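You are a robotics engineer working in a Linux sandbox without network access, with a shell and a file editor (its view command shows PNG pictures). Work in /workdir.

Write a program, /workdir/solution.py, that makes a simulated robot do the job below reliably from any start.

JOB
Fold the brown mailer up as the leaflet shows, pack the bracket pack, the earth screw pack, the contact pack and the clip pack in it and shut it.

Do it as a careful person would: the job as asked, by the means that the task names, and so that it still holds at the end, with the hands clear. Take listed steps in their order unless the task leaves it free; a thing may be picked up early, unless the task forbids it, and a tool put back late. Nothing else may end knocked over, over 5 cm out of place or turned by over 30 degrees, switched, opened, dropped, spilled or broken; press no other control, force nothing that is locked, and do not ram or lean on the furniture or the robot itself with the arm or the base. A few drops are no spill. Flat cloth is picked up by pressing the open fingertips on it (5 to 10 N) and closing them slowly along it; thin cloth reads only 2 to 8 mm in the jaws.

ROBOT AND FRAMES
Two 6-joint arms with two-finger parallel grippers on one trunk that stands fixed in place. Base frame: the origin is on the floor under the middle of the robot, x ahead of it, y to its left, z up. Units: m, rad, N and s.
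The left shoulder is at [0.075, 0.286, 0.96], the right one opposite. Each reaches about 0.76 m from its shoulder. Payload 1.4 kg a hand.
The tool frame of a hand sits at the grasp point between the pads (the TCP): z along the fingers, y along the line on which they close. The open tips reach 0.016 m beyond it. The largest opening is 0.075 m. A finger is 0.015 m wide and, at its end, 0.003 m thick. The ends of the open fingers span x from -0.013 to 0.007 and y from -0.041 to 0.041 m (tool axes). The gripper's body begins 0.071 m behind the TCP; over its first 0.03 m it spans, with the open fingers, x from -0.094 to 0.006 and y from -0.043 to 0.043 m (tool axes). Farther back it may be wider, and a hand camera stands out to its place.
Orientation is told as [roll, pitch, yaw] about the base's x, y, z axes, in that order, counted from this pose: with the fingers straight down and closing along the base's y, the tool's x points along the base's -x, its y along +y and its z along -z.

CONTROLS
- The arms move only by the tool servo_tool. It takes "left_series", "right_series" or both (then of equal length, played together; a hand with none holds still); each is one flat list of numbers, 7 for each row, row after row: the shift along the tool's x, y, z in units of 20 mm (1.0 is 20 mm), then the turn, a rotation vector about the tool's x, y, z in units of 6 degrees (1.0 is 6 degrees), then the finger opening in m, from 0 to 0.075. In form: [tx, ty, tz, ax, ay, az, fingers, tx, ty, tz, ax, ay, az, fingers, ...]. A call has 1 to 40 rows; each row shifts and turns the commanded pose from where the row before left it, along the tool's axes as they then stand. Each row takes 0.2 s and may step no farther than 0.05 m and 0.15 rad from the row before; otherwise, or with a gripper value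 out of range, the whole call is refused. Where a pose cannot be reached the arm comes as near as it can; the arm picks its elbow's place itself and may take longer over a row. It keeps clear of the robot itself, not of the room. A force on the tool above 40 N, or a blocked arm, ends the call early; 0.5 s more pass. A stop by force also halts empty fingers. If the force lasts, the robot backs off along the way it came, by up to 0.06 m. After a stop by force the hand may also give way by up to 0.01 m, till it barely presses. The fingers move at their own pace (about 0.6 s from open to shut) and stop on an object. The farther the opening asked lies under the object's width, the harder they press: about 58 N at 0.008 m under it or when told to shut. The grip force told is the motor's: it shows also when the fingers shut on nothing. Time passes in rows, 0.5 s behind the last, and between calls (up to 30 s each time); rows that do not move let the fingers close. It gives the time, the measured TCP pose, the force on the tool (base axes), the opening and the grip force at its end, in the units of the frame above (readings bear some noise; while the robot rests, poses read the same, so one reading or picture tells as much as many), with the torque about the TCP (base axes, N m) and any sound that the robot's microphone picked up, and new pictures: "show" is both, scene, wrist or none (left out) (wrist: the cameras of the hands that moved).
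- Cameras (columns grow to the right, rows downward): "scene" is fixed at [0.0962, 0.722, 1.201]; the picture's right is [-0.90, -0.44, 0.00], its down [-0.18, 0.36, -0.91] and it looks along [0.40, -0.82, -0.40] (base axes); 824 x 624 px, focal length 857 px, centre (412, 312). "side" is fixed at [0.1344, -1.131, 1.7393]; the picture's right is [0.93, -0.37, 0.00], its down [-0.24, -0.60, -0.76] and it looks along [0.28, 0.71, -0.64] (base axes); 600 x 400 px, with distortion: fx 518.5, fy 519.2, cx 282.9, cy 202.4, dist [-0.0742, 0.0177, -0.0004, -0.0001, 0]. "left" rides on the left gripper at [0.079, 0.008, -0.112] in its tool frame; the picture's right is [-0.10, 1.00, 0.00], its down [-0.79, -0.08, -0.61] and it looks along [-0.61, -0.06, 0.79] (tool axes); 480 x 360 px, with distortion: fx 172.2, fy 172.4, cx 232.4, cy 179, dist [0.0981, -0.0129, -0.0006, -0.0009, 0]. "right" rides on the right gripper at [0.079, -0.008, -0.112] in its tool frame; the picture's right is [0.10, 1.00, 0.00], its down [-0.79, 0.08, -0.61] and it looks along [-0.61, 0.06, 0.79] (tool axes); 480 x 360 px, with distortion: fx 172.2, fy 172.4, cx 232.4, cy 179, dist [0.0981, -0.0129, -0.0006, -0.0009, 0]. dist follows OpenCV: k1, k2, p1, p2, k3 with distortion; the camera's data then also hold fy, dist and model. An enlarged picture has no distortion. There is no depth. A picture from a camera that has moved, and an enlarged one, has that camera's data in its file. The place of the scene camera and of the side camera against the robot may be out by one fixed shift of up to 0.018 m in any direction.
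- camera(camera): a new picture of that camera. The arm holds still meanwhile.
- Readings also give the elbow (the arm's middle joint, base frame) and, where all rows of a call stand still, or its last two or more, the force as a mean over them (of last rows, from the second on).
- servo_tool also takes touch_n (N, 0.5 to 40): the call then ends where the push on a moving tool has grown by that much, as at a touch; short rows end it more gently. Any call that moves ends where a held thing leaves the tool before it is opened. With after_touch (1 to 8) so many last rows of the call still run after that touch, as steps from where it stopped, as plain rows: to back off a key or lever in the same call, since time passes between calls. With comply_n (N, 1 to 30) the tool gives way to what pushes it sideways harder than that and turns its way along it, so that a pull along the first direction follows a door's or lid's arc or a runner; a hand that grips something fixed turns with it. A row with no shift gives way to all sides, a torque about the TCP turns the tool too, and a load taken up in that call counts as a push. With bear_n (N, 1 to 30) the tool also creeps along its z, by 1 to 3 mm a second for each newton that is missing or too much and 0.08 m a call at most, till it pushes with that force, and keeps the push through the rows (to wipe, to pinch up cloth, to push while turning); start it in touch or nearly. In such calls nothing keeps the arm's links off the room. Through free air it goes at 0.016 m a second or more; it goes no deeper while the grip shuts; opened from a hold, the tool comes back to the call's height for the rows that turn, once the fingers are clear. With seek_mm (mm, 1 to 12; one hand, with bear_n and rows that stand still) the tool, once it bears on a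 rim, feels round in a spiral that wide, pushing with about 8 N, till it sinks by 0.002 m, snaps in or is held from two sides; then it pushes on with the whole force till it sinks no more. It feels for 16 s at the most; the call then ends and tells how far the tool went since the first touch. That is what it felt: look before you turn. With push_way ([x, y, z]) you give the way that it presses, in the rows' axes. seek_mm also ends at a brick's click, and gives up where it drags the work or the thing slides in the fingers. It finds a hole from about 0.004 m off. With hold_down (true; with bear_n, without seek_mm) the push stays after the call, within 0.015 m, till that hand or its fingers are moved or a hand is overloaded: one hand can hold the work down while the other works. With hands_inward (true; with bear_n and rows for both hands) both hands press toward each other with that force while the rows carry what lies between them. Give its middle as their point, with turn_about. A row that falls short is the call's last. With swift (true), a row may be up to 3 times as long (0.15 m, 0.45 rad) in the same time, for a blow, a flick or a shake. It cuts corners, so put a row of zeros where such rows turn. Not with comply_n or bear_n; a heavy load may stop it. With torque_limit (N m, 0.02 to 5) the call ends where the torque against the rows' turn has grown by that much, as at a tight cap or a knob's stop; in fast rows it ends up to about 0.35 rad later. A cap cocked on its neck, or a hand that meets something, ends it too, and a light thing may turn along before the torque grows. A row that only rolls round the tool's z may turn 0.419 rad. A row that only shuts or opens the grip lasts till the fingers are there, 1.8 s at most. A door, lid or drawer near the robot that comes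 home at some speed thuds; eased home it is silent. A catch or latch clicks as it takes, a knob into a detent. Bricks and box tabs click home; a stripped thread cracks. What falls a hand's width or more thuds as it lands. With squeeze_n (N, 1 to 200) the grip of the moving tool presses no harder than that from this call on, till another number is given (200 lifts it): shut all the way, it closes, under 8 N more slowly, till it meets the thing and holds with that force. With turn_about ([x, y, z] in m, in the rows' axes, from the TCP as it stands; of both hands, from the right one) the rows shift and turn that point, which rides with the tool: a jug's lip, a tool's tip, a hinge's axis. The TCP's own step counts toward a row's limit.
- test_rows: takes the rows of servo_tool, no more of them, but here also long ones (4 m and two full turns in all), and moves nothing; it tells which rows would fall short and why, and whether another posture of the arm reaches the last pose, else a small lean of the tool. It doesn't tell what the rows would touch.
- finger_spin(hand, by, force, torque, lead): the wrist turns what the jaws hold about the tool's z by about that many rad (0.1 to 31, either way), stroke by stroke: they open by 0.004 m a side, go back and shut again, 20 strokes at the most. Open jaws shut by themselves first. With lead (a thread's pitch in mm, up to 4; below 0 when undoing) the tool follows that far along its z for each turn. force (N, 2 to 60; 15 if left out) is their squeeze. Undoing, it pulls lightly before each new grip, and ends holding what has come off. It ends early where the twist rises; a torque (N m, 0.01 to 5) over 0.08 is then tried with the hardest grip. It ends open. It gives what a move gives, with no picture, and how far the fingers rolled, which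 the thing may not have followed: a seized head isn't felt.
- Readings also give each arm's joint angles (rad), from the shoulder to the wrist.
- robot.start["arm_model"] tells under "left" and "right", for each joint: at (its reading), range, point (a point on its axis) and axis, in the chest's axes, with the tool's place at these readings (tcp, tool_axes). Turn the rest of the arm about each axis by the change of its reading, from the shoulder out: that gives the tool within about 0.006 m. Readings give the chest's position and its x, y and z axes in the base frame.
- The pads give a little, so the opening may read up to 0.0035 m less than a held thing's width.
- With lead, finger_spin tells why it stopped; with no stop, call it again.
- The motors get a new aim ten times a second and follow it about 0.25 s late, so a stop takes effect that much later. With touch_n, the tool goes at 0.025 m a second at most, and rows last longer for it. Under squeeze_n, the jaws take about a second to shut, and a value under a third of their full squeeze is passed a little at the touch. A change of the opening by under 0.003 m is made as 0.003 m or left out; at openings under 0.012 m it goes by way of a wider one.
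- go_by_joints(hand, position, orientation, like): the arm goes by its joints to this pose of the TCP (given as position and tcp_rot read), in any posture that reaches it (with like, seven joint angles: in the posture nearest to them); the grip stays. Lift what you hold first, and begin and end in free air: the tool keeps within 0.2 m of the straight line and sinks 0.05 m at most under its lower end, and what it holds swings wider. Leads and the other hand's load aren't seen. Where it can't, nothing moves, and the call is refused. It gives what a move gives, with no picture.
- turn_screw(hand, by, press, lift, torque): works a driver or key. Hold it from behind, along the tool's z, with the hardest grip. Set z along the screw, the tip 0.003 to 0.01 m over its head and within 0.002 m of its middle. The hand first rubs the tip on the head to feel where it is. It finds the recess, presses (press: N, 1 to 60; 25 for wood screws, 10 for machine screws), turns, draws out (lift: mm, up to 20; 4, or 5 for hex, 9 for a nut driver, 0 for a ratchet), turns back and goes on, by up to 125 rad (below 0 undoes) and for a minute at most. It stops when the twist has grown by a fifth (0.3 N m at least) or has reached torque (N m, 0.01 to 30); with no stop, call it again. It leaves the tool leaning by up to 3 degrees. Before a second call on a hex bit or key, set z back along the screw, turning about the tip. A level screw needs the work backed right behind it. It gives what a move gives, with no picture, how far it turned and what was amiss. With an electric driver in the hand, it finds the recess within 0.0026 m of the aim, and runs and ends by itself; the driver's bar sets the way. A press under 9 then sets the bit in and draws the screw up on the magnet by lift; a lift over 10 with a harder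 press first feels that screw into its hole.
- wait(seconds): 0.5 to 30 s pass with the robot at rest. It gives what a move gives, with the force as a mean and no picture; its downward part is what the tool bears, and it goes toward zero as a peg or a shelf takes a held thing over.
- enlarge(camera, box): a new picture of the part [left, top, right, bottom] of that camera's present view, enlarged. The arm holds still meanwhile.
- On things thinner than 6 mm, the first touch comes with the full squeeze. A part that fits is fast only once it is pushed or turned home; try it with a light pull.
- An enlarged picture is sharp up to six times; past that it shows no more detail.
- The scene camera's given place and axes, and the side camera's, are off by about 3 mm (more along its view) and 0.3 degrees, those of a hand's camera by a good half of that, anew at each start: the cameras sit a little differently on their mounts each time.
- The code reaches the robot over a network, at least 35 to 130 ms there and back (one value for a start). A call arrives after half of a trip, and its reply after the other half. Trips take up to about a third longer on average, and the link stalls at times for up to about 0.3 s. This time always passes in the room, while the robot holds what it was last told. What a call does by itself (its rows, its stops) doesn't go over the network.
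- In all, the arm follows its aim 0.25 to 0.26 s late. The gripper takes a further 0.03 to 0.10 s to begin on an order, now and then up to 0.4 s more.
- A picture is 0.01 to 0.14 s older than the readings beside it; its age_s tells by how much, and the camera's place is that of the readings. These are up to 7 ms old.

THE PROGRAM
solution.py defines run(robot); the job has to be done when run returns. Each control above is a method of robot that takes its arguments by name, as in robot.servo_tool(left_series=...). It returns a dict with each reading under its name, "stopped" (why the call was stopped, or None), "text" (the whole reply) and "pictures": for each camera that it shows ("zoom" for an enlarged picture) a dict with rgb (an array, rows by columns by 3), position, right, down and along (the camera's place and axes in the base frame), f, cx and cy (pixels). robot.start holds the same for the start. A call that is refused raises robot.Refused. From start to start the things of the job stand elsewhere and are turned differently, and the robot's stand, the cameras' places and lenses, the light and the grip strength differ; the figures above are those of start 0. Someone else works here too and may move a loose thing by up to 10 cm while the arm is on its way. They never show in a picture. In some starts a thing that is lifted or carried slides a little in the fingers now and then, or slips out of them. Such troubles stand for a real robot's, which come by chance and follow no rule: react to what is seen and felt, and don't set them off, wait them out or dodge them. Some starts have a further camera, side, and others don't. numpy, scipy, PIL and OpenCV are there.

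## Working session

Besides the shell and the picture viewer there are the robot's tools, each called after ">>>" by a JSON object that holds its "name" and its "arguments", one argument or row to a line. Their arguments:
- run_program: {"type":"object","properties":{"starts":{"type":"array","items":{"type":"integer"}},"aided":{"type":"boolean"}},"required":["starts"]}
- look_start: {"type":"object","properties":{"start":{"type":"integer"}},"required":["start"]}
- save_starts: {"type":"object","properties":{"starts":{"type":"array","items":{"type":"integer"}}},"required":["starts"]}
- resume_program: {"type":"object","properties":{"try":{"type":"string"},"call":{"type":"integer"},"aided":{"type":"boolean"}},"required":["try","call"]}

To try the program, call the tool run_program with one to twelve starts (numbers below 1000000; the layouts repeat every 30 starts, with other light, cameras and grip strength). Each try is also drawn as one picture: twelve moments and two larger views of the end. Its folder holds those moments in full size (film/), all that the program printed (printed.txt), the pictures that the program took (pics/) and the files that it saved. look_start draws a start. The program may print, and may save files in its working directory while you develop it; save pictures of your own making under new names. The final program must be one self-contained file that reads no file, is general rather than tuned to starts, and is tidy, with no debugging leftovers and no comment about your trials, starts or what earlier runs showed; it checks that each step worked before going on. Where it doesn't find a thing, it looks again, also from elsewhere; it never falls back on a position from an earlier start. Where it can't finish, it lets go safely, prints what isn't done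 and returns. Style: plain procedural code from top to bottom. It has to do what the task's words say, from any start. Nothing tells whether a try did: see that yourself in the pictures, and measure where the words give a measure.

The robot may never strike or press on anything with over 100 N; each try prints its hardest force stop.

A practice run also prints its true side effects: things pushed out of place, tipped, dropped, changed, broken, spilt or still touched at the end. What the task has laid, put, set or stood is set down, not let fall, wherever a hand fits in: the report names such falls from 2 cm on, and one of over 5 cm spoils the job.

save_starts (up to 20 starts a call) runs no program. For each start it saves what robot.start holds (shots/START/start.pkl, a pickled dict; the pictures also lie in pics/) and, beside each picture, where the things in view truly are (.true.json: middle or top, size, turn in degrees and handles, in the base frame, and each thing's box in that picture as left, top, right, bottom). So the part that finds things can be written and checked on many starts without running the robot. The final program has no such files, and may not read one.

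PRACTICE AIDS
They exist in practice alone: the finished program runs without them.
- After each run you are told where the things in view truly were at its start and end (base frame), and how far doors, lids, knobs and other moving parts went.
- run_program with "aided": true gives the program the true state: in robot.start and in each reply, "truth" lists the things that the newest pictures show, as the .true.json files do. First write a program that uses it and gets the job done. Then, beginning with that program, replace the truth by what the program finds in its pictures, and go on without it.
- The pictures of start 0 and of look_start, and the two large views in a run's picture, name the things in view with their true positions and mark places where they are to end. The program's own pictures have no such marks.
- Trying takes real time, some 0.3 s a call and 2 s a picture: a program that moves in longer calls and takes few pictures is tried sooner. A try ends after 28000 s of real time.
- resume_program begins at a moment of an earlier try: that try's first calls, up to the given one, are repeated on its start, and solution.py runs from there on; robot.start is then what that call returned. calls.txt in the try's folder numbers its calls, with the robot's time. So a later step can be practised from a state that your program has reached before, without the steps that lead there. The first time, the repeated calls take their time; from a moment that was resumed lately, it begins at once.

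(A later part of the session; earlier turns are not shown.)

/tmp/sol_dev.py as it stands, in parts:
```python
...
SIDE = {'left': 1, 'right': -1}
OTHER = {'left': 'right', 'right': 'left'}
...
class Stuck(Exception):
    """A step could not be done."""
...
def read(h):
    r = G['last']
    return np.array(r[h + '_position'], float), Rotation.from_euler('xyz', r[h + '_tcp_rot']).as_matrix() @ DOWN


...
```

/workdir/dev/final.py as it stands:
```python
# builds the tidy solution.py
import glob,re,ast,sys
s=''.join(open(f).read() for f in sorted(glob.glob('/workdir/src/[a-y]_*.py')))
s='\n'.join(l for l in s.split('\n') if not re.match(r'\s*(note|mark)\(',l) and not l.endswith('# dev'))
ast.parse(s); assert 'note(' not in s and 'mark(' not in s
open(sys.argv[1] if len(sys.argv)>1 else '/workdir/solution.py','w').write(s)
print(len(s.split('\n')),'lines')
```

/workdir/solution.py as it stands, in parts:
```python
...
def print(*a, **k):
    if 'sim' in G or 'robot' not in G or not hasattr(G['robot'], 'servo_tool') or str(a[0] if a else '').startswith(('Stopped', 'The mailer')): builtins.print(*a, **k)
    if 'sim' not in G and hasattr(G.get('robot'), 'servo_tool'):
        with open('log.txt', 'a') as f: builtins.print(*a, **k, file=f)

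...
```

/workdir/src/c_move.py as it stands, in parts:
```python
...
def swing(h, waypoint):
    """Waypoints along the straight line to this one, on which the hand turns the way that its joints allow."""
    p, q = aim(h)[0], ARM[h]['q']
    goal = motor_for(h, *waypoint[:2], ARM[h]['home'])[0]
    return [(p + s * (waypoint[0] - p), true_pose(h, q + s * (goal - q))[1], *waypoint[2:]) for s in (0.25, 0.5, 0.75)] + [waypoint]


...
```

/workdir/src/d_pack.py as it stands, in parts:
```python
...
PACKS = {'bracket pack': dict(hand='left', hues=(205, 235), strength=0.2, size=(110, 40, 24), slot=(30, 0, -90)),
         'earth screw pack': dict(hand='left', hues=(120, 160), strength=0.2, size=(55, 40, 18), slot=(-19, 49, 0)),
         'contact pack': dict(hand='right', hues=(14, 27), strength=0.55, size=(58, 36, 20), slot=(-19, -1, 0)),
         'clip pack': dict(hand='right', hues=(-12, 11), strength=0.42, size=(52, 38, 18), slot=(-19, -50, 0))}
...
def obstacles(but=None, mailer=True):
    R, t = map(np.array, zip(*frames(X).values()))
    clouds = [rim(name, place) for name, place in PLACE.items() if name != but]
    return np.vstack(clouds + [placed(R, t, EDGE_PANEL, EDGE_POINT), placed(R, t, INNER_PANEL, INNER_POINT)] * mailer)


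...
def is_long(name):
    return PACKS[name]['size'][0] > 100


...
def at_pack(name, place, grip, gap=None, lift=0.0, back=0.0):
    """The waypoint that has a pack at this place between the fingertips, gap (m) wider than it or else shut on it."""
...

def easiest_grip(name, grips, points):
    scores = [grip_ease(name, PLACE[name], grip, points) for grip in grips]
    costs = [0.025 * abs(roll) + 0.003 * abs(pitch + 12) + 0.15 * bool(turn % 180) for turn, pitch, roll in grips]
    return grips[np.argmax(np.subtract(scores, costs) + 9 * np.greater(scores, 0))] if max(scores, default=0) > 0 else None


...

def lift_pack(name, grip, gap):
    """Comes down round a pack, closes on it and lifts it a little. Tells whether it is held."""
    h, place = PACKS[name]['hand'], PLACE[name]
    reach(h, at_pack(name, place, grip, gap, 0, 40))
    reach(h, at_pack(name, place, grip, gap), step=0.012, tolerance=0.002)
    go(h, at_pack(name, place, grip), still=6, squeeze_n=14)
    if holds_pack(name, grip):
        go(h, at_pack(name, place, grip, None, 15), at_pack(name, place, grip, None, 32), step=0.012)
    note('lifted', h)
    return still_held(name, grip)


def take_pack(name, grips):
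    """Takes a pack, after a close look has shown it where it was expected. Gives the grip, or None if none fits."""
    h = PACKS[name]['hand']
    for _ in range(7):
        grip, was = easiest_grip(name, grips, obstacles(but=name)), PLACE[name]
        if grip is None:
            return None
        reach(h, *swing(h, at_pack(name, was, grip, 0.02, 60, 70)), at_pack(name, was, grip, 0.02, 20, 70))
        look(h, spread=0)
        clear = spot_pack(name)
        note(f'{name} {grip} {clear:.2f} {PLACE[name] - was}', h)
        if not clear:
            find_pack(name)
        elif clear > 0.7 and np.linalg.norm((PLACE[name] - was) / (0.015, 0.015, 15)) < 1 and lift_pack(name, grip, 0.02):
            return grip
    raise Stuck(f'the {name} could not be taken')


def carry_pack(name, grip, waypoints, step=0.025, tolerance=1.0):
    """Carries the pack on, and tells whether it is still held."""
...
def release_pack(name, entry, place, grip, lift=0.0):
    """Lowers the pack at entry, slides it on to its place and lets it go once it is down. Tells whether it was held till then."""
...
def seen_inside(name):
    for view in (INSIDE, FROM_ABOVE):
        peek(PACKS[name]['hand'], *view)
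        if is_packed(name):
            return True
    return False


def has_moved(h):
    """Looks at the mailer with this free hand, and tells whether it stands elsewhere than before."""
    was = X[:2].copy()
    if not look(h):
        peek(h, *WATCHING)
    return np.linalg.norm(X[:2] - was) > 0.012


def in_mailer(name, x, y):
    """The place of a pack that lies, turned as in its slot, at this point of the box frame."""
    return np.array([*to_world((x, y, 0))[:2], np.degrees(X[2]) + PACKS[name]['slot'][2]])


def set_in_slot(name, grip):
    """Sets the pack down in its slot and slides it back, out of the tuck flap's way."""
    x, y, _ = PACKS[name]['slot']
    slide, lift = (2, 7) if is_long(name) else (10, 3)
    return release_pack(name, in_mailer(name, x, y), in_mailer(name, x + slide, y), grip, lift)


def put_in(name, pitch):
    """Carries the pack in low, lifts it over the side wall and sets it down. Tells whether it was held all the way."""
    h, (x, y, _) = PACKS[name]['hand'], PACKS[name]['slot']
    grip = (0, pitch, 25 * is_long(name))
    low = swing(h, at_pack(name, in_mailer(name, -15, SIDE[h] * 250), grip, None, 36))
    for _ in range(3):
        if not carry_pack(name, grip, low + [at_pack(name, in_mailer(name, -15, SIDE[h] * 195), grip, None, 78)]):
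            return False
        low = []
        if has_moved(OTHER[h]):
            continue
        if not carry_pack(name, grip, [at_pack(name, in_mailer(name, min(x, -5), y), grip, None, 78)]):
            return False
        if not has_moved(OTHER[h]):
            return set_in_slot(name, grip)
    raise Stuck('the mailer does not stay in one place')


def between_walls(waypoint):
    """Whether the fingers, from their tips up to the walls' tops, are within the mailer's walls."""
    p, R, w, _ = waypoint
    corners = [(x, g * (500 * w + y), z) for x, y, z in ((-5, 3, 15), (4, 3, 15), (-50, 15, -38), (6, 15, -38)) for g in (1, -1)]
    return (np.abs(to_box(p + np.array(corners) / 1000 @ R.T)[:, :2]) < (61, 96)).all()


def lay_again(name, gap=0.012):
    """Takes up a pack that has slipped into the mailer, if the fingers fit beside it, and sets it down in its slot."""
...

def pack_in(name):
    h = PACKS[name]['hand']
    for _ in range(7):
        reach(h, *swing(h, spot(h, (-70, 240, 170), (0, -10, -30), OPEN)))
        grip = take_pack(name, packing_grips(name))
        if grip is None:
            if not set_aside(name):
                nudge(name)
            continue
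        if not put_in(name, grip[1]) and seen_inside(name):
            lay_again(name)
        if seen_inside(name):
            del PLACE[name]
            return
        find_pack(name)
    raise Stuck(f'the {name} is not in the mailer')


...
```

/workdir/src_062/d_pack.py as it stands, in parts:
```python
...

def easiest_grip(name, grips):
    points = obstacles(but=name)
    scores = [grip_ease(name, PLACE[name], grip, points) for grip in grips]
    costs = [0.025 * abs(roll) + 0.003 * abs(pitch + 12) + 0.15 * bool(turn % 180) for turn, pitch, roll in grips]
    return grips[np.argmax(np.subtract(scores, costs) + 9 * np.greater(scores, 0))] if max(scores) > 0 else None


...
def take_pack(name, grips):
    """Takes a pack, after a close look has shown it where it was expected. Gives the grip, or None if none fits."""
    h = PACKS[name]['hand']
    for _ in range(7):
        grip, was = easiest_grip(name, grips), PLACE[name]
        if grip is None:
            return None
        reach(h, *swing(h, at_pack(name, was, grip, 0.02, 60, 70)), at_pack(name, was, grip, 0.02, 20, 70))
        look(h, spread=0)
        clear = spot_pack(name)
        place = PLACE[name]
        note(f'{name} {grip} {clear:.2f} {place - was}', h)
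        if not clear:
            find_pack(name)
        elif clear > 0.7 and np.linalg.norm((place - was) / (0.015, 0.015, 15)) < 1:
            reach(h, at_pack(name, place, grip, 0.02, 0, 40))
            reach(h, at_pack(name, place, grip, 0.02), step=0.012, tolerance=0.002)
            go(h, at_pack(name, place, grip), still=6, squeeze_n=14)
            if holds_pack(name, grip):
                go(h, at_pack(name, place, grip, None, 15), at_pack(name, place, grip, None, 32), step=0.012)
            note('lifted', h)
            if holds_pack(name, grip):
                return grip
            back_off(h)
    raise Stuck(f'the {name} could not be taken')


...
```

View /workdir/runs/065_start135/film.png

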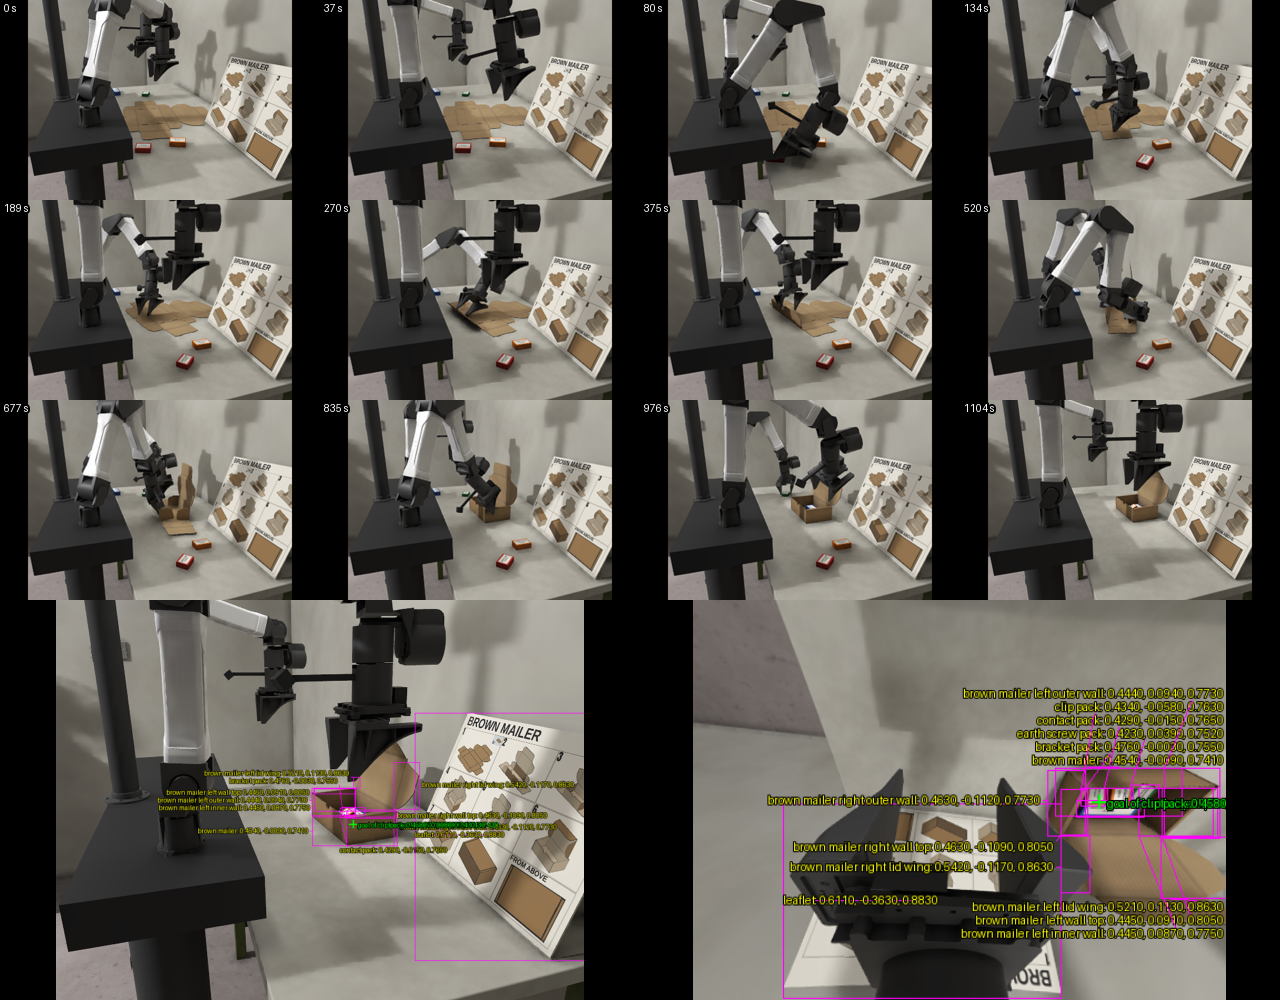

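```bash
cd /workdir; cp -r src src_065; python - <<'E'
p='src/d_pack.py'; s=open(p).read()
def cut(a,b):
    global s
    s=s[:s.index(a)]+s[s.index(b):]
def rep(a,b):
    global s
    assert s.count(a)==1,(a,s.count(a)); s=s.replace(a,b)
cut("def between_walls","def pack_in")
cut("def set_in_slot","def put_in")
rep('''        if not put_in(name, grip[1]) and seen_inside(name):
            lay_again(name)
''','''        put_in(name, grip[1])
''')
old=s[s.index("def put_in"):s.index("def pack_in")]
rep(old,'''def put_in(name, pitch):
    """Carries the pack in low, lifts it over the side wall, sets it down and slides it back, out of the tuck flap's way."""
    h, (x, y, _) = PACKS[name]['hand'], PACKS[name]['slot']
    grip, slide, lift = ((0, pitch, 25), 2, 7) if is_long(name) else ((0, pitch, 0), 10, 3)
    low = swing(h, at_pack(name, in_mailer(name, -15, SIDE[h] * 250), grip, None, 36))
    for _ in range(3):
        if not carry_pack(name, grip, low + [at_pack(name, in_mailer(name, -15, SIDE[h] * 195), grip, None, 78)]):
            return
        low = []
        if has_moved(OTHER[h]):
            continue
        if not carry_pack(name, grip, [at_pack(name, in_mailer(name, min(x, -5), y), grip, None, 78)]):
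            return
        if not has_moved(OTHER[h]):
            release_pack(name, in_mailer(name, x, y), in_mailer(name, x + slide, y), grip, lift)
            return
    raise Stuck('the mailer does not stay in one place')


''')
rep("def easiest_grip(name, grips, points):\n    scores","def easiest_grip(name, grips):\n    points = obstacles(but=name)\n    scores")
s=s.replace("easiest_grip(name, grips, obstacles(but=name))","easiest_grip(name, grips)")
rep("def lift_pack(name, grip, gap):","def lift_pack(name, grip):")
rep("grip, gap, 0, 40))","grip, 0.02, 0, 40))")
rep("at_pack(name, place, grip, gap), step","at_pack(name, place, grip, 0.02), step")
rep("lift_pack(name, grip, 0.02):","lift_pack(name, grip):")
open(p,'w').write(s)
E
grep -n "mailer=\|obstacles(" src/*.py; python /tmp/m18.py; diff <(cat src_062/*.py) <(cat src/*.py) | grep -c '^[<>]'; cat src/e_fold.py | sed -n 1,300p
```

```text
src/d_pack.py:25:def obstacles(but=None, mailer=True):
src/d_pack.py:109:    points = obstacles(but=name)
src/d_pack.py:200:    g, points = SIDE[PACKS[name]['hand']], obstacles(but=name)
src/d_pack.py:237:    h, points = PACKS[name]['hand'], obstacles(but=name)
src/e_fold.py:29:    points, options = obstacles(mailer=False), {h: [] for h in HANDS}
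 pack r side -19
 pack l side -19
 wings r J3 0.20, side 23
 wings l side 23
{}
 back l slab 21
 re r J3 0.07, side 20
 le l J3 0.13, side 17
{('back', 'peek', 'l'): (81, (5, 3)), ('back', 'fork_back_wall', 'l'): (77, (5, 3)), ('re', 'carry', 'l'): (82, (3, 5)), ('re', 'peek', 'r'): (89, (3, 5)), ('re', 'sweep_ear', 'r'): (89, (3, 5)), ('le', 'sweep_ear', 'l'): (89, (5, 3))}
 rs l side 12
 rs2 r side 12
{('rs', 'roll_side', 'l'): (71, (3, 3)), ('rs', 'latch_side', 'l'): (20, (3, 3)), ('rs', 'press_side_wall', 'l'): (69, (5, 3)), ('rs2', 'roll_side', 'r'): (63, (3, 3)), ('rs2', 'latch_side', 'r'): (13, (3, 3)), ('rs2', 'press_side_wall', 'r'): (72, (3, 5))}
144


# ---------------------------------------------------------------- folding

# Places of the mailer (x, y, yaw). For work behind its right side it is turned away from the leaflet.
SQUARE, TURNED_LEFT, TURNED_RIGHT, SHUTTING = (0.415, 0.0, 0), (0.418, 0.0, 5), (0.4, 0.02, -16), (0.425, -0.03, 2)
BESIDE = (-70, 190, 170), (-20, -30, -20)


def flat_place():
    """Where the flat blank lies wholly on the table, with its lid turned away from the leaflet."""
    return np.interp(G['front'], (0.15, 0.3), (0.362, 0.39)), -0.02, 22


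def drag_stroke(h, contact, goal, z, force=0):
    """Waypoints that keep the shut fingertips on one spot of the blank while it goes to the goal."""
    start, places = X[BOX], []
    for share in np.linspace(0, 1, 5):
        X[BOX] = start + share * (goal - start)
        places.append(to_world((*contact, z)))
    X[BOX] = start
    R, ways = fixed(h, (0, 0, 0), (-6, 0, -15))[1], np.gradient(places, axis=0)
    return [(p - R @ tip(h, 0, 0), R, 0.0, force * np.r_[0.4 * way[:2] / (np.linalg.norm(way) + 0.001), -1, 0]) for p, way in zip(places, ways)]


def drag_contacts(goal):
    """Two spots of the blank, far apart, that the two hands can follow to the goal; None if there are none."""
    spots = [(x, g * y) for x, y in ((-95, 20), (-95, 80), (-30, 140), (30, 140), (0, 200), (95, 80), (150, 60), (210, 60), (270, 50)) for g in (1, -1)]
    points, options = obstacles(mailer=False), {h: [] for h in HANDS}
    for h in HANDS:
        for contact in spots:
            stroke = drag_stroke(h, contact, goal, 3)[::2]
            path = np.array([waypoint[0] for waypoint in stroke])
            if path[:, 0].min() > G['front'] + 0.03:
                options[h].append((ease(h, stroke, points), contact, path[:, 1]))
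    pairs = [(min(a[0], b[0], 0.6) + np.linalg.norm(np.subtract(a[1], b[1])) / 1000, a[1], b[1]) for a in options['left'] for b in options['right']
             if min(a[0], b[0]) > 0 and (a[2] - b[2]).min() > 0.17 and np.linalg.norm(np.subtract(a[1], b[1])) > 240]
    return dict(zip(HANDS, max(pairs)[1:])) if pairs else None


def overlook():
    disturb(15, 8)
    for h in HANDS:
        park(OTHER[h])
        reach(h, *swing(h, fixed(h, (0.3, 0.1, 0.97))))
        if look(h, spread=0.15, turn=72):
            return
    raise Stuck('the blank is not seen')


def drag_blank(x, y, yaw):
    """Slides the flat blank to this place, stroke by stroke, with both hands' fingertips pressed on it."""
    for attempt in range(10):
        overlook()
        turn = wrapped(yaw - np.degrees(X[2]))
        if np.hypot(x - X[0], 0.6 * (y - X[1])) < 0.012 + 0.002 * attempt and abs(turn) < 6:
            return
        # A blank that has far to turn is turned about its middle, well clear of the wall and the leaflet.
        middle = to_world((70, 0, 0))[:2]
        if abs(turn) < 70:
            target = (x, y) + rz(yaw)[:2, 0] * 0.07
            target += np.clip(0.3 * (target - middle), -0.008, 0.008)
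            turn += np.clip(0.25 * turn, -3, 3)
        else:
            target = np.array([min(x + 0.05, G['front'] + 0.2), 0.06])
            turn = np.clip(turn, -65, 65) * (np.linalg.norm(target - middle) < 0.07)
        for share in (1, 0.7, 0.45, 0.25):
            yaw_next = np.degrees(X[2]) + share * turn
            goal = np.r_[middle + share * (target - middle) - rz(yaw_next)[:2, 0] * 0.07, np.radians(yaw_next)]
            contacts = drag_contacts(goal)
            if contacts:
                break
        else:
            break
        print(share, contacts)  # dev
        for h in HANDS:
            reach(h, *swing(h, drag_stroke(h, contacts[h], goal, 120)[0]))
        was = X[BOX]
        disturb(3, 1)
        if not look('left') or np.linalg.norm(X[:2] - was[:2]) > 0.02:
            continue
        for z, step in ((12, 0.03), (1, 0.004)):
            go_both({h: drag_stroke(h, contacts[h], goal, z)[:1] for h in HANDS}, step=step)
        strokes = {h: drag_stroke(h, contacts[h], goal, 3, 8) for h in HANDS}
        go_both({h: [(*stroke[0][:3], np.array([0, 0, -8, 0]))] + stroke for h, stroke in strokes.items()}, step=0.012)
        note('dragged', 'left'); note('dragged', 'right')
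        X[BOX] = was + 0.9 * (goal - was)
        for h in HANDS:
            ARM[h]['q'] = motor(h)
        go_both({h: [(aim(h)[0] + (0, 0, z), aim(h)[1], 0.0, NO_PUSH) for z in (0, 0.02, 0.14)] for h in HANDS})
    raise Stuck('the blank could not be slid into place')


def pinch_fold(h, start, crease, outward, turn, outer, most, goal, length=63.0):
    """One fingertip holds the card down inside a crease while the other finger, beyond the flap's edge, folds it over.

    The flap stands at start degrees; crease is a point on its crease and outward the way it pointed when flat. The hand
    rolls by most degrees and closes until the flap sticks or gets to goal degrees. Gives the angle that it got to."""
    gap = min(45, 70 - length * cos(start) - 1.5 * sin(start))
    first = np.interp(start, (0, 10, 40), (-3, -1, 3))
    axis = np.cross(box_axes() @ (outward[0], SIDE[h] * outward[1], 0), (0, 0, 1))

    def rolled(deg, z, w, force=0, asked=None):
        anchor = np.subtract(crease, np.multiply(outward, gap + 1.5))
        p, R, _, push = spot(h, (*anchor, z), expr(axis * np.radians(deg)) @ lean(h, *turn), w, -outer, (0, 0, -force))
        return p, R, w if asked is None else asked, push * (1, 1, 1, 0.7 if deg < -2 else 1)

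    def width(fold, deg):
        radius = length if fold - deg < 90 else gap * sin(deg) / sin(fold - deg)
        return (gap * cos(deg) + radius * cos(fold - deg) + 1.5 - 0.1 * gap) / 1000

    height = length * sin(start)
    reach(h, rolled(first, height + 60, OPEN), rolled(first, height + 22, OPEN))
    look(h)
    reach(h, rolled(first, height + 11, OPEN), step=0.01, tolerance=0.002)
    note('above', h, -outer)
    go(h, rolled(first, 3, OPEN), step=0.008 if height > 10 else 0.003)
    flat = start < 8
    if not (go(h, rolled(first, 3, OPEN, 16))
            and go(h, rolled(first, 3, 0.072, 20, 0.045 if flat else 0.06), still=5, squeeze_n=16 if flat else 11)):
        note('refused', h, -outer)
        go(h, (*aim(h), OPEN, NO_PUSH), still=3, squeeze_n=200)
        reach(h, rolled(first, 90, OPEN))
        return None
    note('squeeze', h, -outer)
    deg, least = first, max(0.006, width(goal, most))
    for _ in range(14):
        w, was = opening(h), deg
        if w < least + 0.002 or (start < 15 and w < 0.05):
            break
        deg = min(most, deg + 9)
        ran = go(h, rolled(deg, 3, w - 0.002, 22, max(least, w - 0.008)), turn=0.05, step=0.006)
        note('%.0f' % deg, h, -outer)
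        if not ran or (was == most and opening(h) > w - 0.0025):
            break
    w = opening(h)
    call('wait', seconds=3)
    folds = np.arange(deg, 175)
    got = folds[np.argmin([abs(width(fold, deg) - w) for fold in folds])] if w < 0.05 else deg + 10
    if start < 15 and w < 0.05:
        got = 25
    go(h, rolled(deg, 3, w, 12), *[rolled(deg, 3, v, 10) for v in np.arange(w + 0.005, OPEN, 0.005)], rolled(deg, 3, OPEN, 10),
       squeeze_n=200)
    note('open', h, -outer)
    go(h, rolled(6, 3, OPEN, 10), rolled(6, 3, OPEN), rolled(6, 30, OPEN))
    reach(h, rolled(6, 90, OPEN))
    note('done', h, -outer)
    return got


def fold_front_wall(h='left'):
    # Near the robot the pinch is made farther to the right, which keeps the wrist off the robot's body.
    goal, y, roll = 143, *(np.interp(X[0], (0.38, 0.42), ends) for ends in ((0, 65), (-17, -22)))
    for _ in range(12):
        start = angle('front wall')
        if start > 77:
            return
        got = pinch_fold(h, start, (-61.5, y), (-1, 0), (roll, 0, -90), -1, 40 if start > 40 else 44, goal)
        if got is None:
            got, y = 0, max(-50, y - 25)
        goal += 4 * (start > 60)
        expect('front wall', max(start, 0.57 * (got - 9)), 12)
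        for name in ('left front ear', 'right front ear'):
            expect(name, 0, 1 + 2 * (got > 125))
        peek(h, (-50, 110, 130), (-10, 0, -80))
        mark('front')
    raise Stuck('the front wall does not stay up')


def arc(hinge, sign, deg, radius, out):
    """The x and z of a point out mm behind a flap that stands at deg on a crease across x."""
    return hinge + sign * (radius * cos(deg) + out * sin(deg)), 1.5 + radius * sin(deg) - out * cos(deg)


def on_front_wall(h, z=18, w=0.0, down=0, deg=None, y=45, roll=-25):
    """The waypoint that has the standing front wall between the fingers."""
    deg = deg or angle('front wall')
    x, z = arc(-61.5, -1, deg, z, 0)
    return spot(h, (x, y, z), pitched(h, deg - 90, roll, -90), w, 0, (0, 0, -down))


def on_wall_middle(h, z=18, w=0.0):
    return on_front_wall(h, z, w, y=0, roll=-5)


def on_side_wall(h, z=18, w=0.0, down=0):
    return spot(h, (-13 - 0.25 * z, 100.2, z + 19), pitched(h, -43, 0, 0), w, 0, (0, 0, -down))


def take_wall(h, on_wall):
    """Takes a standing wall between the fingers, after a look from above it."""
    for _ in range(5):
        reach(h, *swing(h, on_wall(h, 140, 0.04)), on_wall(h, 115, 0.04))
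        was = X[:2].copy()
        disturb(3, 1)
        if not look(h):
            peek(h)
        elif np.linalg.norm(X[:2] - was) < 0.02:
            reach(h, on_wall(h, 72, 0.04))
            reach(h, on_wall(h, 18, 0.04), step=0.015, tolerance=0.002)
            go(h, on_wall(h), still=5, squeeze_n=50 if on_wall is on_side_wall else 35)
            note('grip', h)
            if 0.0005 < opening(h) < 0.014:
                return
            leave_wall(h, on_wall)
    raise Stuck('the mailer could not be taken by its wall')


def leave_wall(h, on_wall):
    if opening(h) > 0.0005 or tip_place(h)[2] < 60:
        go(h, on_wall(h))
        go(h, on_wall(h, 18, 0.03), still=2, squeeze_n=200)
    go(h, on_wall(h, 110, 0.03), squeeze_n=200)


def tip_up(h, path, step):
    """Tips the mailer up by its front wall, and tells whether the grip held. One that has slid is set down again."""
    go(h, *path[1:], step=step)
    note('tilt', h)
    if opening(h) > 0.0035:
        go(h, *path[::-1], step=step)
        return False
    return opening(h) > 0.0005


def raised(waypoint, mm=2):
    return waypoint[0] + (0, 0, mm / 1000), *waypoint[1:]


def carry(h, on_wall, x, y, yaw):
    """Slides the mailer, held by a wall, to this place."""
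    start, goal = X[BOX], np.array([x, y, np.radians(yaw)])
    if np.linalg.norm((goal - start) / (0.008, 0.015, 0.05)) > 1:
        path = []
        for share in np.linspace(0, 1, 7):
            X[BOX] = start + share * (goal - start)
            path.append(raised(on_wall(h)))
        go(h, *path, on_wall(h), step=0.015)


def tipped(waypoint, deg):
    """The waypoint carried along when the blank is tipped up on the ends of its right flaps."""
    p, R, w, push = waypoint
    foot, Q = to_world((56, -233, 0)), expr(box_axes() @ (0.883, 0.469, 0) * np.radians(deg))
    return foot + Q @ (p - foot), Q @ R, w, push


def fork_back_wall(h, tilt=32, gap=0.024):
    """The other hand tips the blank up, this one gets the tuck flap's edge between its fingers and swings the lid over."""
    o = OTHER[h]

    def fork(deg, w=gap, out=0):
        y = np.interp(deg, (30, 60), (52, 62)) + out
        roll = np.interp(deg, (5, 25, 60, 90), (-90, -80, -80, -90))
        x, z = arc(61.5, 1, deg, 195, 0)
        psi = np.interp(deg, (30, 60, 90, 120, 145), (3, -12, -38, -50, -52))
        R = box_axes() @ ry(-np.interp(deg, (0, 100, 154), (0, 100, 126))) @ rz(SIDE[h] * psi) @ rx(SIDE[h] * roll) @ DOWN
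        return spot(h, (x, y, z), R, w)

    held = raised(on_wall_middle(o))
    go(h, spot(h, (230, 230, 260), (-45, -20, 0), OPEN))
    if not tip_up(o, [tipped(held, deg) for deg in np.linspace(0, tilt, 5)], 0.02):
        leave_wall(o, on_wall_middle)
        return
    reach(h, tipped(fork(0, OPEN, 118), tilt), tipped(fork(0, OPEN, 68), tilt))
    note('beside', h)
    reach(h, tipped(fork(0, OPEN), tilt), step=0.015, tolerance=0.006)
    note('in', h)
    go(h, tipped(fork(1), tilt), still=2)
    note('fork', h)
    shares = np.linspace(0.1, 1, 10)
    go_both({o: [tipped(held, tilt * (1 - s)) for s in shares], h: [tipped(fork(1 + 27 * s), tilt * (1 - s)) for s in shares]})
    note('level', h)
    leave_wall(o, on_wall_middle)
    note('free', h)
    turn = (-25, -20, -90)
    go(o, spot(o, (-12, -25, 100), turn), spot(o, (8, -25, 40), turn))
    go(o, spot(o, (8, -25, 14), turn), step=0.008)
    press(o, (8, -25), turn, force=16, above=14)
    note('hold', o)
    for degs in ((40, 55), (70, 82, 92)):
        go(h, *[fork(deg) for deg in degs], step=0.025)
        note(degs[-1], h)
    go(h, *[fork(deg) for deg in (80, 65, 50)], step=0.025)
    let_go(o, 0.1)
    press_strip(o)
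    for degs in ((70, 90), (105, 120), (132, 142)):
        go(h, *[fork(deg) for deg in degs], step=0.025)
        note(degs[-1], h)
    go(h, *[fork(deg) for deg in range(130, 75, -12)], fork(75, OPEN), step=0.025)
    note('back', h)
    let_go(h, 0.1)
    go(h, spot(h, (40, 230, 220), (-50, -10, -10), OPEN))


def press_strip(h):
    go(h, spot(h, (-30, 203, 130), (0, -15, 0), 0.048))
    press(h, (-30, 203), (0, -15, 0), 0.048, above=100)
    note('hold', h)
```

```bash
cd /workdir; sed -n 300,600p src/e_fold.py; cat src/f_lid.py
```

```text
def flatten_back_wall(h, goal=157):
    """The shut fingers reach behind the back wall and press it far past upright, so that it springs back to upright."""
    start = angle('back wall')

    def at(deg, out=5.0, y=65.0, force=0.0):
        x, z = arc(61.5, 1, deg, np.interp(deg, (70, 130), (78, 58)), out)
        turn = [np.interp(deg, (75, 130), ends) for ends in ((30, 22), (-42, -18), (-25, 5))]
        return spot(h, (x, y, z), pitched(h, *turn), 0.0, 0, force * np.array([-sin(deg), 0, cos(deg)]))

    reach(h, spot(h, (110, 210, 170), (-42, 15, -25)), at(start, 35, 150), at(start, 25))
    note('behind', h)
    go(h, *[at(deg, force=np.interp(deg, (80, 130), (1, 3.5))) for deg in np.arange(start, goal - 15, 10)], step=0.012)
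    note('push', h)
    follow(h, [at(goal - 8, force=4), at(goal, force=5), at(goal, force=5)], limit=5)
    call('wait', seconds=5)
    go(h, *[at(deg, 8) for deg in np.arange(goal - 8, 86, -10)], at(85, 25), at(85, 35, 150), step=0.015, unload=True)
    go(h, spot(h, (110, 210, 170), (-42, 15, -25)))
    note('done', h)


def fold_back_wall(h='left'):
    o, goal = OTHER[h], 160
    for _ in range(3):
        park(h)
        take_wall(o, on_wall_middle)
        carry(o, on_wall_middle, *flat_place())
        peek(h, (60, 170, 150), (-15, -10, -40))
        fork_back_wall(h)
        expect('back wall', 73, 8)
        expect('lid', 6, 4)
        peek(h, *BESIDE)
        if angle('back wall') > 45:
            break
        let_go(o, 0.1)
    mark('forked')
    for _ in range(3):
        if not 45 < angle('back wall') < 85:
            break
        flatten_back_wall(h, goal)
        expect('back wall', 88, 5)
        expect('lid', 5, 4)
        for side in HANDS:
            expect(side + ' back ear', -18, 3)
            expect(side + ' front ear', -4, 2)
        peek(h, *BESIDE)
        goal += 3
    let_go(o, 0.1)
    if angle('back wall') < 78:
        raise Stuck('the back wall does not stay up')


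def raise_back_wall(h, goal=94):
    """The shut fingers reach behind the lid's wing and push the back wall upright."""
    start, lid = angle('back wall'), angle('lid')

    def at(deg, out, y=122.0):
        x, z = arc(61.5, 1, deg + 0.55 * lid, 138, out)
        return spot(h, (x, y, z), box_axes() @ rz(20 * SIDE[h]) @ rx(-58 * SIDE[h]) @ DOWN)

    reach(h, spot(h, (60, 230, 170), (-40, -10, 0)), at(start, 45, 190))
    go(h, at(start, 45), *[at(deg, 14) for deg in np.linspace(start, goal, 5)], step=0.02)
    note('push', h)
    go(h, at(78, 14), at(78, 35), at(78, 35, 190), spot(h, (60, 230, 170), (-40, -10, 0)), step=0.02)
    note('done', h)


def sweep_ear(h, end, goal):
    """The shut fingers push an ear round its crease to goal degrees, while the other hand holds the mailer."""
    s = 1 if end == 'back' else -1
    wall, start = angle(end + ' wall'), angle(f'{h} {end} ear')

    def at(deg, out=6.0, up=0.0, force=0.0):
        fold = wall - (np.interp(deg, (0, 60, 150), (0, 0, 10)) if s > 0 else 0) * force / 0.8
        inward, side = np.array([-s * sin(fold), 0, cos(fold)]), np.array([0, 1.0, 0])
        x, z = arc(61.5 * s, s, fold, 24 if s > 0 else 32, 0)
        normal = sin(deg) * side - cos(deg) * inward
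        point = (x, 100, z + up) + 40 * (cos(deg) * side + sin(deg) * inward) + out * normal
        if s > 0:
            R = pitched(h, np.interp(deg, (0, 50, 100, 150), (-12, -28, -40, -45)), np.interp(deg, (90, 150), (-48, -26)),
                        np.interp(deg, (20, 80, 150), (35, 50, 40)))
        else:
            R = pitched(h, np.interp(deg, (60, 150), (-20, -8)), -15, 0)
        return spot(h, point, R, 0.0, 0, -force * normal)

    def behind(*shift):
        p, *rest = at(start, 24, 6)
        return p + box_axes() @ shift * 0.001, *rest

    x, y, z = (24, 45 * SIDE[h], 14) if s > 0 and start < 45 else (0, 0, 70)
    reach(h, behind(x, y, z + 80), behind(x, y, z), tolerance=0.004)
    look(h, spread=0)
    reach(h, behind(0, 0, 0), step=0.012)
    note('behind', h)
    degs = np.r_[np.arange(start, goal - 25, 12), goal - 20]
    for part in np.array_split(degs, 3):
        go(h, *[at(deg, force=0.8) for deg in part], step=0.012)
        note('%.0f' % part[-1], h)
    follow(h, [at(goal - 8, force=0.8), at(goal, force=0.8), at(goal, force=0.8)], limit=2)
    call('wait', seconds=3)
    go(h, *[at(deg, 10) for deg in np.arange(goal - 15, 70, -15)], at(75, 25), at(75, 25, 40), step=0.015, unload=True)
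    note('done', h)
    let_go(h, 0.03, 0.03)


def fold_ear(h, end):
    name = f'{h} {end} ear'
    for more in (0, 6, 12):
        sweep_ear(h, end, (155 if end == 'back' else 135) + more)
        expect(name, 82, 10)
        expect('back wall', min(angle('back wall'), 75 if end == 'back' else 90), 5)
        peek(h)
        if angle(name) > 68:
            return
    raise Stuck(f'the {name} does not stay in')


def set_back_wall_upright(h):
    for goal in (94, 98, 103):
        if angle('back wall') < 85:
            raise_back_wall(h, goal)
            expect('back wall', 88, 4)
            peek(h)


def rolled_about(h, waypoint, y, deg):
    """The waypoint carried along when hand h's side of the mailer is raised by deg about the line at y."""
    p, R, w, push = waypoint
    foot, Q = to_world((0, SIDE[h] * y, 0)), expr(box_axes()[:, 0] * np.radians(SIDE[h] * deg))
    return foot + Q @ (p - foot), Q @ R, w, push


def roll_side(h, first, x=-12):
    """The other hand tips the mailer; this one gets under the side strip, stands it up and rolls it over the ears."""
    o = OTHER[h]

    def finger(y, z, roll, w=0.0, push=(0, 0, 0)):
        return spot(h, (x, y, z), pitched(h, np.interp(roll, (-50, -20), (-18, -30)), roll, 0), w, -1, push)

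    def outer(deg):
        force = 1.2 * np.array([0, -sin(deg), cos(deg)])
        off = np.interp(deg, (20, 45), (12, 4))
        radius = np.interp(deg, (45, 80), (108, 100))
        return finger(103.2 + radius * cos(deg) + off * sin(deg), 1.5 + radius * sin(deg) - off * cos(deg), -50, np.interp(deg, (60, 90), (0, 0.06)), force)

    def inner(deg):
        radius = np.interp(deg, (90, 130, 180, 181, 225, 260), (34, 35, 42, 35.5, 41, 46))
        y, z = (103.2 if deg <= 180 else 96.5) + radius * cos(deg) + 3 * sin(deg), 64.6 + radius * sin(deg) - 3 * cos(deg)
        low = np.interp(deg, (90, 135, 180, 225, 260), (55, 50, 42, 24, 16))
        wide = np.interp(deg, (90, 135, 225, 260), (142, 116, 116, 112)) - y
        force = np.interp(deg, (90, 110, 240), (1.2, 3.2, 2.5)) * np.array([0, -sin(deg), cos(deg)])
        drag = np.interp(deg, (120, 150, 220, 250), (0, 1, 1, 0)) * 1.5 * np.array([0, cos(deg), sin(deg)])
        return finger(y, z, -np.degrees(np.arctan2(z - low, wide)), min(OPEN, np.hypot(z - low, wide) / 1000 - 0.003), force + drag)

    held = on_front_wall(o)
    pivot, tilt = (-236, 8) if first else (-105, 12)
    if not tip_up(o, [held, rolled_about(h, raised(held), pivot, tilt)], 0.015):
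        return False
    reach(h, finger(290, 120, -50), finger(275, 25, -50))
    go(h, finger(208, 18, -50), step=0.015)
    note('under', h)
    go_both({h: [outer(20), outer(28)], o: [held, on_front_wall(o, down=12)]}, step=0.012)
    note('level', h)
    for degs in ((40, 52, 64), (76, 88)):
        go(h, *[outer(deg) for deg in degs], step=0.015)
        note(degs[-1], h, -1)
        if degs[0] == 40:
            go(o, on_front_wall(o, down=12, deg=87))
    for degs in ((100, 112, 124), (136, 148, 160), (170, 180), (192, 204, 215), (226, 237), (248,)):
        go(h, *[inner(deg) for deg in degs], step=0.008, squeeze_n=20)
        note(degs[-1], h, -1)
    return True


def press_side_wall(h, force=18):
    """Presses on the top of a side wall, leaning away from the lid's path."""
    def at(z, down=0):
        return spot(h, (-5, 103, z), pitched(h, -18, -42, 0), 0.009, 0, (0, -0.1 * down, -down))

    reach(h, at(130), at(78), tolerance=0.002)
    go(h, at(63), step=0.004)
    go(h, at(63, force))
    note('pressed', h)


def latch_side(h, x=-12):
    """Pinches the rolled wall upright, strokes it down and presses on it. Tells whether both tabs clicked into the base."""
    def astride(y, z, roll, w, down=0):
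        return spot(h, (x, y, z), pitched(h, -30, roll, 0), w, 0, (0, 0, -down))

    G['clicks'] = 0
    go(h, astride(93, 16, 0, 0.028), astride(95, 22, 5, 0.024), step=0.006)
    for _ in range(2):
        go(h, astride(96, 24, 5, 0.018), squeeze_n=60)
        go(h, astride(99.8, 24, 0, 0), still=3)
        note('pinch', h)
        rolled = opening(h) > 0.007
        if not rolled:
            break
        for name, deg in (('outer wall', 90), ('wall top', 85), ('inner wall', 95), ('front ear', 90), ('back ear', 90)):
            expect(f'{h} {name}', deg, 1)
        go(h, astride(99.8, 24, 0, 0), still=3, squeeze_n=7)
        go(h, astride(99.8, 20, 0, 0, 8), astride(99.8, 15, 0, 0, 12), step=0.002)
        note('stroke', h)
        go(h, astride(99.8, 14, 0, 0.013, 4), astride(99.8, 11, 0, 0.013, 2), step=0.002, squeeze_n=60)
        note('ease', h)
        if G['clicks'] >= 2:
            break
        go(h, astride(96, 14, 0, 0.02))
    go(h, astride(99.8, 18, 0, 0.03), still=2, squeeze_n=200)
    go(h, astride(99.8, 110, 0, 0.03))
    note('open', h)
    if not rolled:
        return False
    for force in (18, 24, 28):
        press_side_wall(h, force)
        let_go(h, 0.02, 0.03)
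        note('off', h)
        if G['clicks'] >= 2:
            return True
    return False


def hold_for(h, on_wall, place):
    """The other hand brings the mailer to this place and holds it there, and this one looks at it."""
    park(h)
    take_wall(OTHER[h], on_wall)
    carry(OTHER[h], on_wall, *place)
    peek(h, *(BESIDE if on_wall is on_side_wall else ()))


def fold_side(h, first):
    """Folds a side while the other hand has the front wall. For a further try, that hand takes the wall anew."""
    o = OTHER[h]
    for _ in range(4):
        if roll_side(h, first) and latch_side(h):
            go(o, on_front_wall(o))
            expect('back wall', 89, 2)
            expect('front wall', 88, 2)
            peek(h)
            leave_wall(o, on_front_wall)
            return
        leave_wall(o, on_front_wall)
        for name, sigma in (('outer wall', 25), ('wall top', 3), ('inner wall', 3), ('front ear', 3), ('back ear', 3)):
            expect(f'{h} {name}', angle(f'{h} {name}'), sigma)
        peek(h)
        hold_for(h, on_front_wall, SQUARE)
    raise Stuck(f'the {h} side wall did not click home')


def fold_right_ears():
    hold_for('right', on_front_wall, TURNED_RIGHT)
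    fold_ear('right', 'back')
    carry('left', on_front_wall, *TURNED_LEFT)
    peek('right')
    fold_ear('right', 'front')
    leave_wall('left', on_front_wall)


def fold_left_ears():
    hold_for('left', on_front_wall, (0.398, 0.0, 12))
    set_back_wall_upright('left')
    fold_ear('left', 'back')
    set_back_wall_upright('left')
    carry('right', on_front_wall, 0.418, 0.0, -5)
    peek('left')
    fold_ear('left', 'front')


def fold_left_side():
    carry('right', on_front_wall, *SQUARE)
    peek('left')
    fold_side('left', first=True)


def fold_right_side():
    hold_for('right', on_front_wall, SQUARE)
    fold_side('right', first=False)


# ---------------------------------------------------------------- the lid

AT_LID = (-70, 120, 200), (-10, -42, -10)


def on_panel(h, name, point, folds):
    """A point of the flat blank (z up from the card's middle) in the box frame, mirrored for the right hand."""
    x, mirror = X.copy(), np.array([1, SIDE[h], 1])
    for crease, deg in folds.items():
        x[CREASE[crease]] = np.radians(deg)
    R, t = frames(x)[name]
    return mirror * to_box(R @ (mirror * point) / 1000 + t)


def crease_tuck(h):
    """Takes the tuck flap by its side edge and twists it forward, which bends the lid back."""
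    start, bent = angle('lid'), angle('tuck flap')

    def at(lid, deg, w, y=62.0):
        twist = min(angle('back wall') + lid + deg, 162 - 0.45 * max(lid, 0))
        R = box_axes() @ ry(-twist) @ rz(-18 * SIDE[h]) @ rx(-90 * SIDE[h]) @ DOWN
        return spot(h, on_panel(h, 'tuck flap', (276, y, 0), {'lid': lid, 'tuck flap': deg}), R, w)

    reach(h, spot(h, (0, 220, 230), (-50, -10, 0), 0.06), at(start, bent, 0.06, 150), at(start, bent, 0.06, 120))
    go(h, at(start, bent, 0.06), step=0.015)
    go(h, at(start, bent, 0), still=4, squeeze_n=25)
    note('pinch', h)
    go(h, *[at(lid, bent, 0) for lid in np.linspace(start, min(start, 0), 5)], step=0.015)
    for lid, deg in ((-10, 25), (-24, 55), (-36, 85), (-44, 112)):
        go(h, at(lid, max(deg, bent), 0), step=0.015, turn=0.1)
        note(deg, h)
    go(h, at(-28, 85, 0), at(-15, 60, 0), step=0.015, turn=0.1)
    go(h, at(-15, 58, 0.035), still=2, squeeze_n=200)
    go(h, at(-15, 58, 0.035, 150), at(-5, 15, 0.035, 190), spot(h, (40, 220, 220), (-50, -10, -20), 0.035))
    note('done', h)
    expect('lid', -10, 8)
    expect('tuck flap', 50, 12)
    peek(h, *AT_LID)


def fold_tuck(h='left'):
    hold_for(h, on_side_wall, TURNED_LEFT)
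    go(OTHER[h], on_side_wall(OTHER[h], down=12))
    for _ in range(3):
        crease_tuck(h)
        if angle('tuck flap') > 30:
            leave_wall(OTHER[h], on_side_wall)
            park(OTHER[h])
            return
    raise Stuck('the tuck flap does not stay bent')


def fold_wing(h, goal=166):
    """The front finger swings a wing round its crease, while the jaws close and pinch it towards the lid."""
    name = h + ' lid wing'
    start = angle(name)

    def at(deg, gap=0.0, force=0.0):
        folds = {name: deg, 'lid': angle('lid') + 2.5 * force * cos(deg)}
        point, below = (on_panel(h, name, (183, 136, z), folds) for z in (-1.5, -2.5))
        normal = below - point
        R = rz(SIDE[h] * np.interp(deg, (0, 130), (16, 4))) @ pitched(h, -angle('lid'), -75, -90)
        w = np.interp(deg, (85, 140, 180), (OPEN, 0.034, 0.002))
        return spot(h, point + (gap - 1.2 * force + np.interp(deg, (20, 70), (4, 1.5))) * normal, R, w, -1, -force * normal)

    side = box_axes()[:, 1] * SIDE[h]
    first = at(start, 12)
    reach(h, spot(h, (40, 230, 180), (-45, -10, -60), OPEN), (first[0] + 0.03 * side, *first[1:]), first)
    note('behind', h, -1)
    for part in np.array_split(np.arange(start, goal, 6), 4):
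        go(h, *[at(deg, 0, np.interp(deg, (135, 150), (2.2, 0))) for deg in part], step=0.012, squeeze_n=15)
        note('%.0f' % part[-1], h, -1)
    go(h, at(goal), still=12)
    note('pinch', h, -1)
    go(h, *[at(deg, 2) for deg in np.arange(goal - 5, 125, -5)])
    note('open', h, -1)
    go(h, *[at(deg, 2) for deg in np.arange(125, 86, -5)])
    note('open', h, -1)
    go(h, (aim(h)[0] + 0.06 * side, first[1], OPEN, NO_PUSH))
    note('done', h, -1)
    go(h, spot(h, (40, 230, 180), (-45, -10, -60), OPEN))


def fold_wings():
    for h, place in (('right', TURNED_RIGHT), ('left', SHUTTING)):
        name = h + ' lid wing'
        hold_for(h, on_side_wall, place)
        go(OTHER[h], on_side_wall(OTHER[h], down=12))
        for goal in (166, 170, 173, 175):
            fold_wing(h, goal)
            expect(name, 94, 8)
            expect('lid', angle('lid'), 4)
            expect('tuck flap', min(angle('tuck flap'), 46), 6)
            peek(h, *AT_LID)
            if angle(name) > 73:
                break
        park(h)
        carry(OTHER[h], on_side_wall, *SHUTTING)
        leave_wall(OTHER[h], on_side_wall)
        if angle(name) < 73:
            raise Stuck(f'the {name} does not stay in')
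        # Seen nearly edge on, a wing's angle is told only roughly.
        expect(name, 96, 3)


def shut_lid(h):
    """One finger brings the lid down while the other bends the tuck flap in behind the front wall."""
    def on_lid(lid, theta, w, push=(0, 0, 0), gap=0.0, y=55.0, radius=79):
        slant = np.interp(theta, (15, 50, 85), (-5, 8, 32))
        R = box_axes() @ rx(SIDE[h] * np.interp(theta, (15, 85), (14, 0))) @ ry(-theta) @ rz(-SIDE[h] * slant) @ rx(-90 * SIDE[h]) @ DOWN
        point = to_world(on_panel(h, 'lid', (124.6 + radius, y, -1.5 - gap), {'lid': lid}) * (1, SIDE[h], 1))
        return point - R @ (0.004, SIDE[h] * w / 2, 0.014), R, w, np.r_[box_axes() @ push, 0]

    def astride(lid, tuck, force=2.3, **more):
        bend = 2.5 * np.clip((tuck - start) / 50, 0, 1)
        push = -force * np.array([cos(lid), 0, sin(lid)]) - bend * np.array([cos(lid + tuck), 0, sin(lid + tuck)])
        return on_lid(lid, lid + tuck / 2, min(OPEN, 0.082 * cos(tuck / 2) + 0.003 * sin(tuck / 2)), push, **more)

    lid, start = angle('lid'), angle('tuck flap')
    reach(h, spot(h, (40, 230, 200), (-50, -10, 0), OPEN), astride(lid, start - 6, 0, gap=28, y=130))
    go(h, astride(lid, start - 6, 0, gap=28), step=0.015)
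    note('astride', h)
    go(h, *[astride(deg, start) for deg in np.linspace(lid, 38, 6)], step=0.012)
    note('lowered', h)
    steps = (39, 70), (40, 88), (42, 104), (45, 115), (52, 115), (58, 115), (63, 114), (68, 113)
    follow(h, [astride(*step) for step in steps], limit=10, step=0.008, tries=3)
    note('in', h)
    w = ARM[h]['w']
    go(h, on_lid(71, 114, w, (-1, 0, -4)), on_lid(74, 104, w, (-1, 0, -4)), on_lid(78, 94, w, (-1, 0, -5)), step=0.008, turn=0.08, unload=True)
    note('open', h)
    go(h, on_lid(84, 84, w, (-1, 0, -6)), on_lid(90, 80, w, (0, 0, -6)), step=0.008)
    note('down', h)
    go(h, on_lid(90, 80, w, (0, 0, -13)), still=3)
    note('press', h)
    go(h, on_lid(90, 80, w, gap=10), on_lid(90, 80, w, gap=70, y=130))
    note('free', h)


def press_lid(h):
    def at(z, down=0):
        return spot(h, (-38, 25, z), (-15, -15, -20), 0.04, 0, (0, 0, -down))

    reach(h, at(160), at(120))
    go(h, at(66, 6), at(63, 16), step=0.006, still=3)
    let_go(h)


def shut_mailer(h='left'):
    """A lid that springs up is opened again, by its tuck flap, and shut anew; one that stops short is pressed home."""
    o = OTHER[h]
    for attempt in range(7):
        if angle('lid') > 68:
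            press_lid(h)
        else:
            park(h)
            peek(o, *BESIDE)
            press_side_wall(o)
            peek(h, *BESIDE)
            if angle('lid') > 25:
                crease_tuck(h)
                if attempt == 2:
                    let_go(o, 0.08)
                    fold_wings()
                    continue
            shut_lid(h)
            let_go(o, 0.08)
            park(o)
        expect('back wall', 90.5, 0.7)
        expect('lid', 91, 25)
        expect('tuck flap', 88, 15)
        peek(h, *BESIDE)
        if angle('back wall') + angle('lid') > 175.7:
            park(h)
            return
    raise Stuck('the lid does not stay shut')
```

```bash
cd /workdir; python dev/final.py; cat > /tmp/unused.py <<'E'
import ast,re,collections
s=open('/workdir/solution.py').read(); t=ast.parse(s)
loads=collections.Counter(n.id for n in ast.walk(t) if isinstance(n,ast.Name) and isinstance(n.ctx,ast.Load))
for n in t.body:
    names=[n.name] if isinstance(n,(ast.FunctionDef,ast.ClassDef)) else [x.id for tt in getattr(n,'targets',[]) for x in ast.walk(tt) if isinstance(x,ast.Name)]
    for k in names:
        if not loads[k] and k!='run': print('unused',k)
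for f in ast.walk(t):
    if isinstance(f,ast.FunctionDef):
        L={n.id for n in ast.walk(f) if isinstance(n,ast.Name) and isinstance(n.ctx,ast.Load)}
        for n in ast.walk(f):
            if isinstance(n,ast.Name) and isinstance(n.ctx,ast.Store) and n.id not in L and n.id!='_': print('local unused',f.name,n.id)
        for a in f.args.args:
            if a.arg not in L: print('arg unused',f.name,a.arg)
print([l for l in s.split('\n') if 'print(' in l])
E
python /tmp/unused.py; python -m pyflakes solution.py 2>&1 | head; rm -rf src_066; cp -r src src_066
```

```text
1886 lines
["            print(f'Stopped: {trouble}. Not done:', ', '.join(what for what, _ in STEPS[i:]))", "    print('The mailer is folded, packed and shut.')"]
python3.13: No module named pyflakes
```

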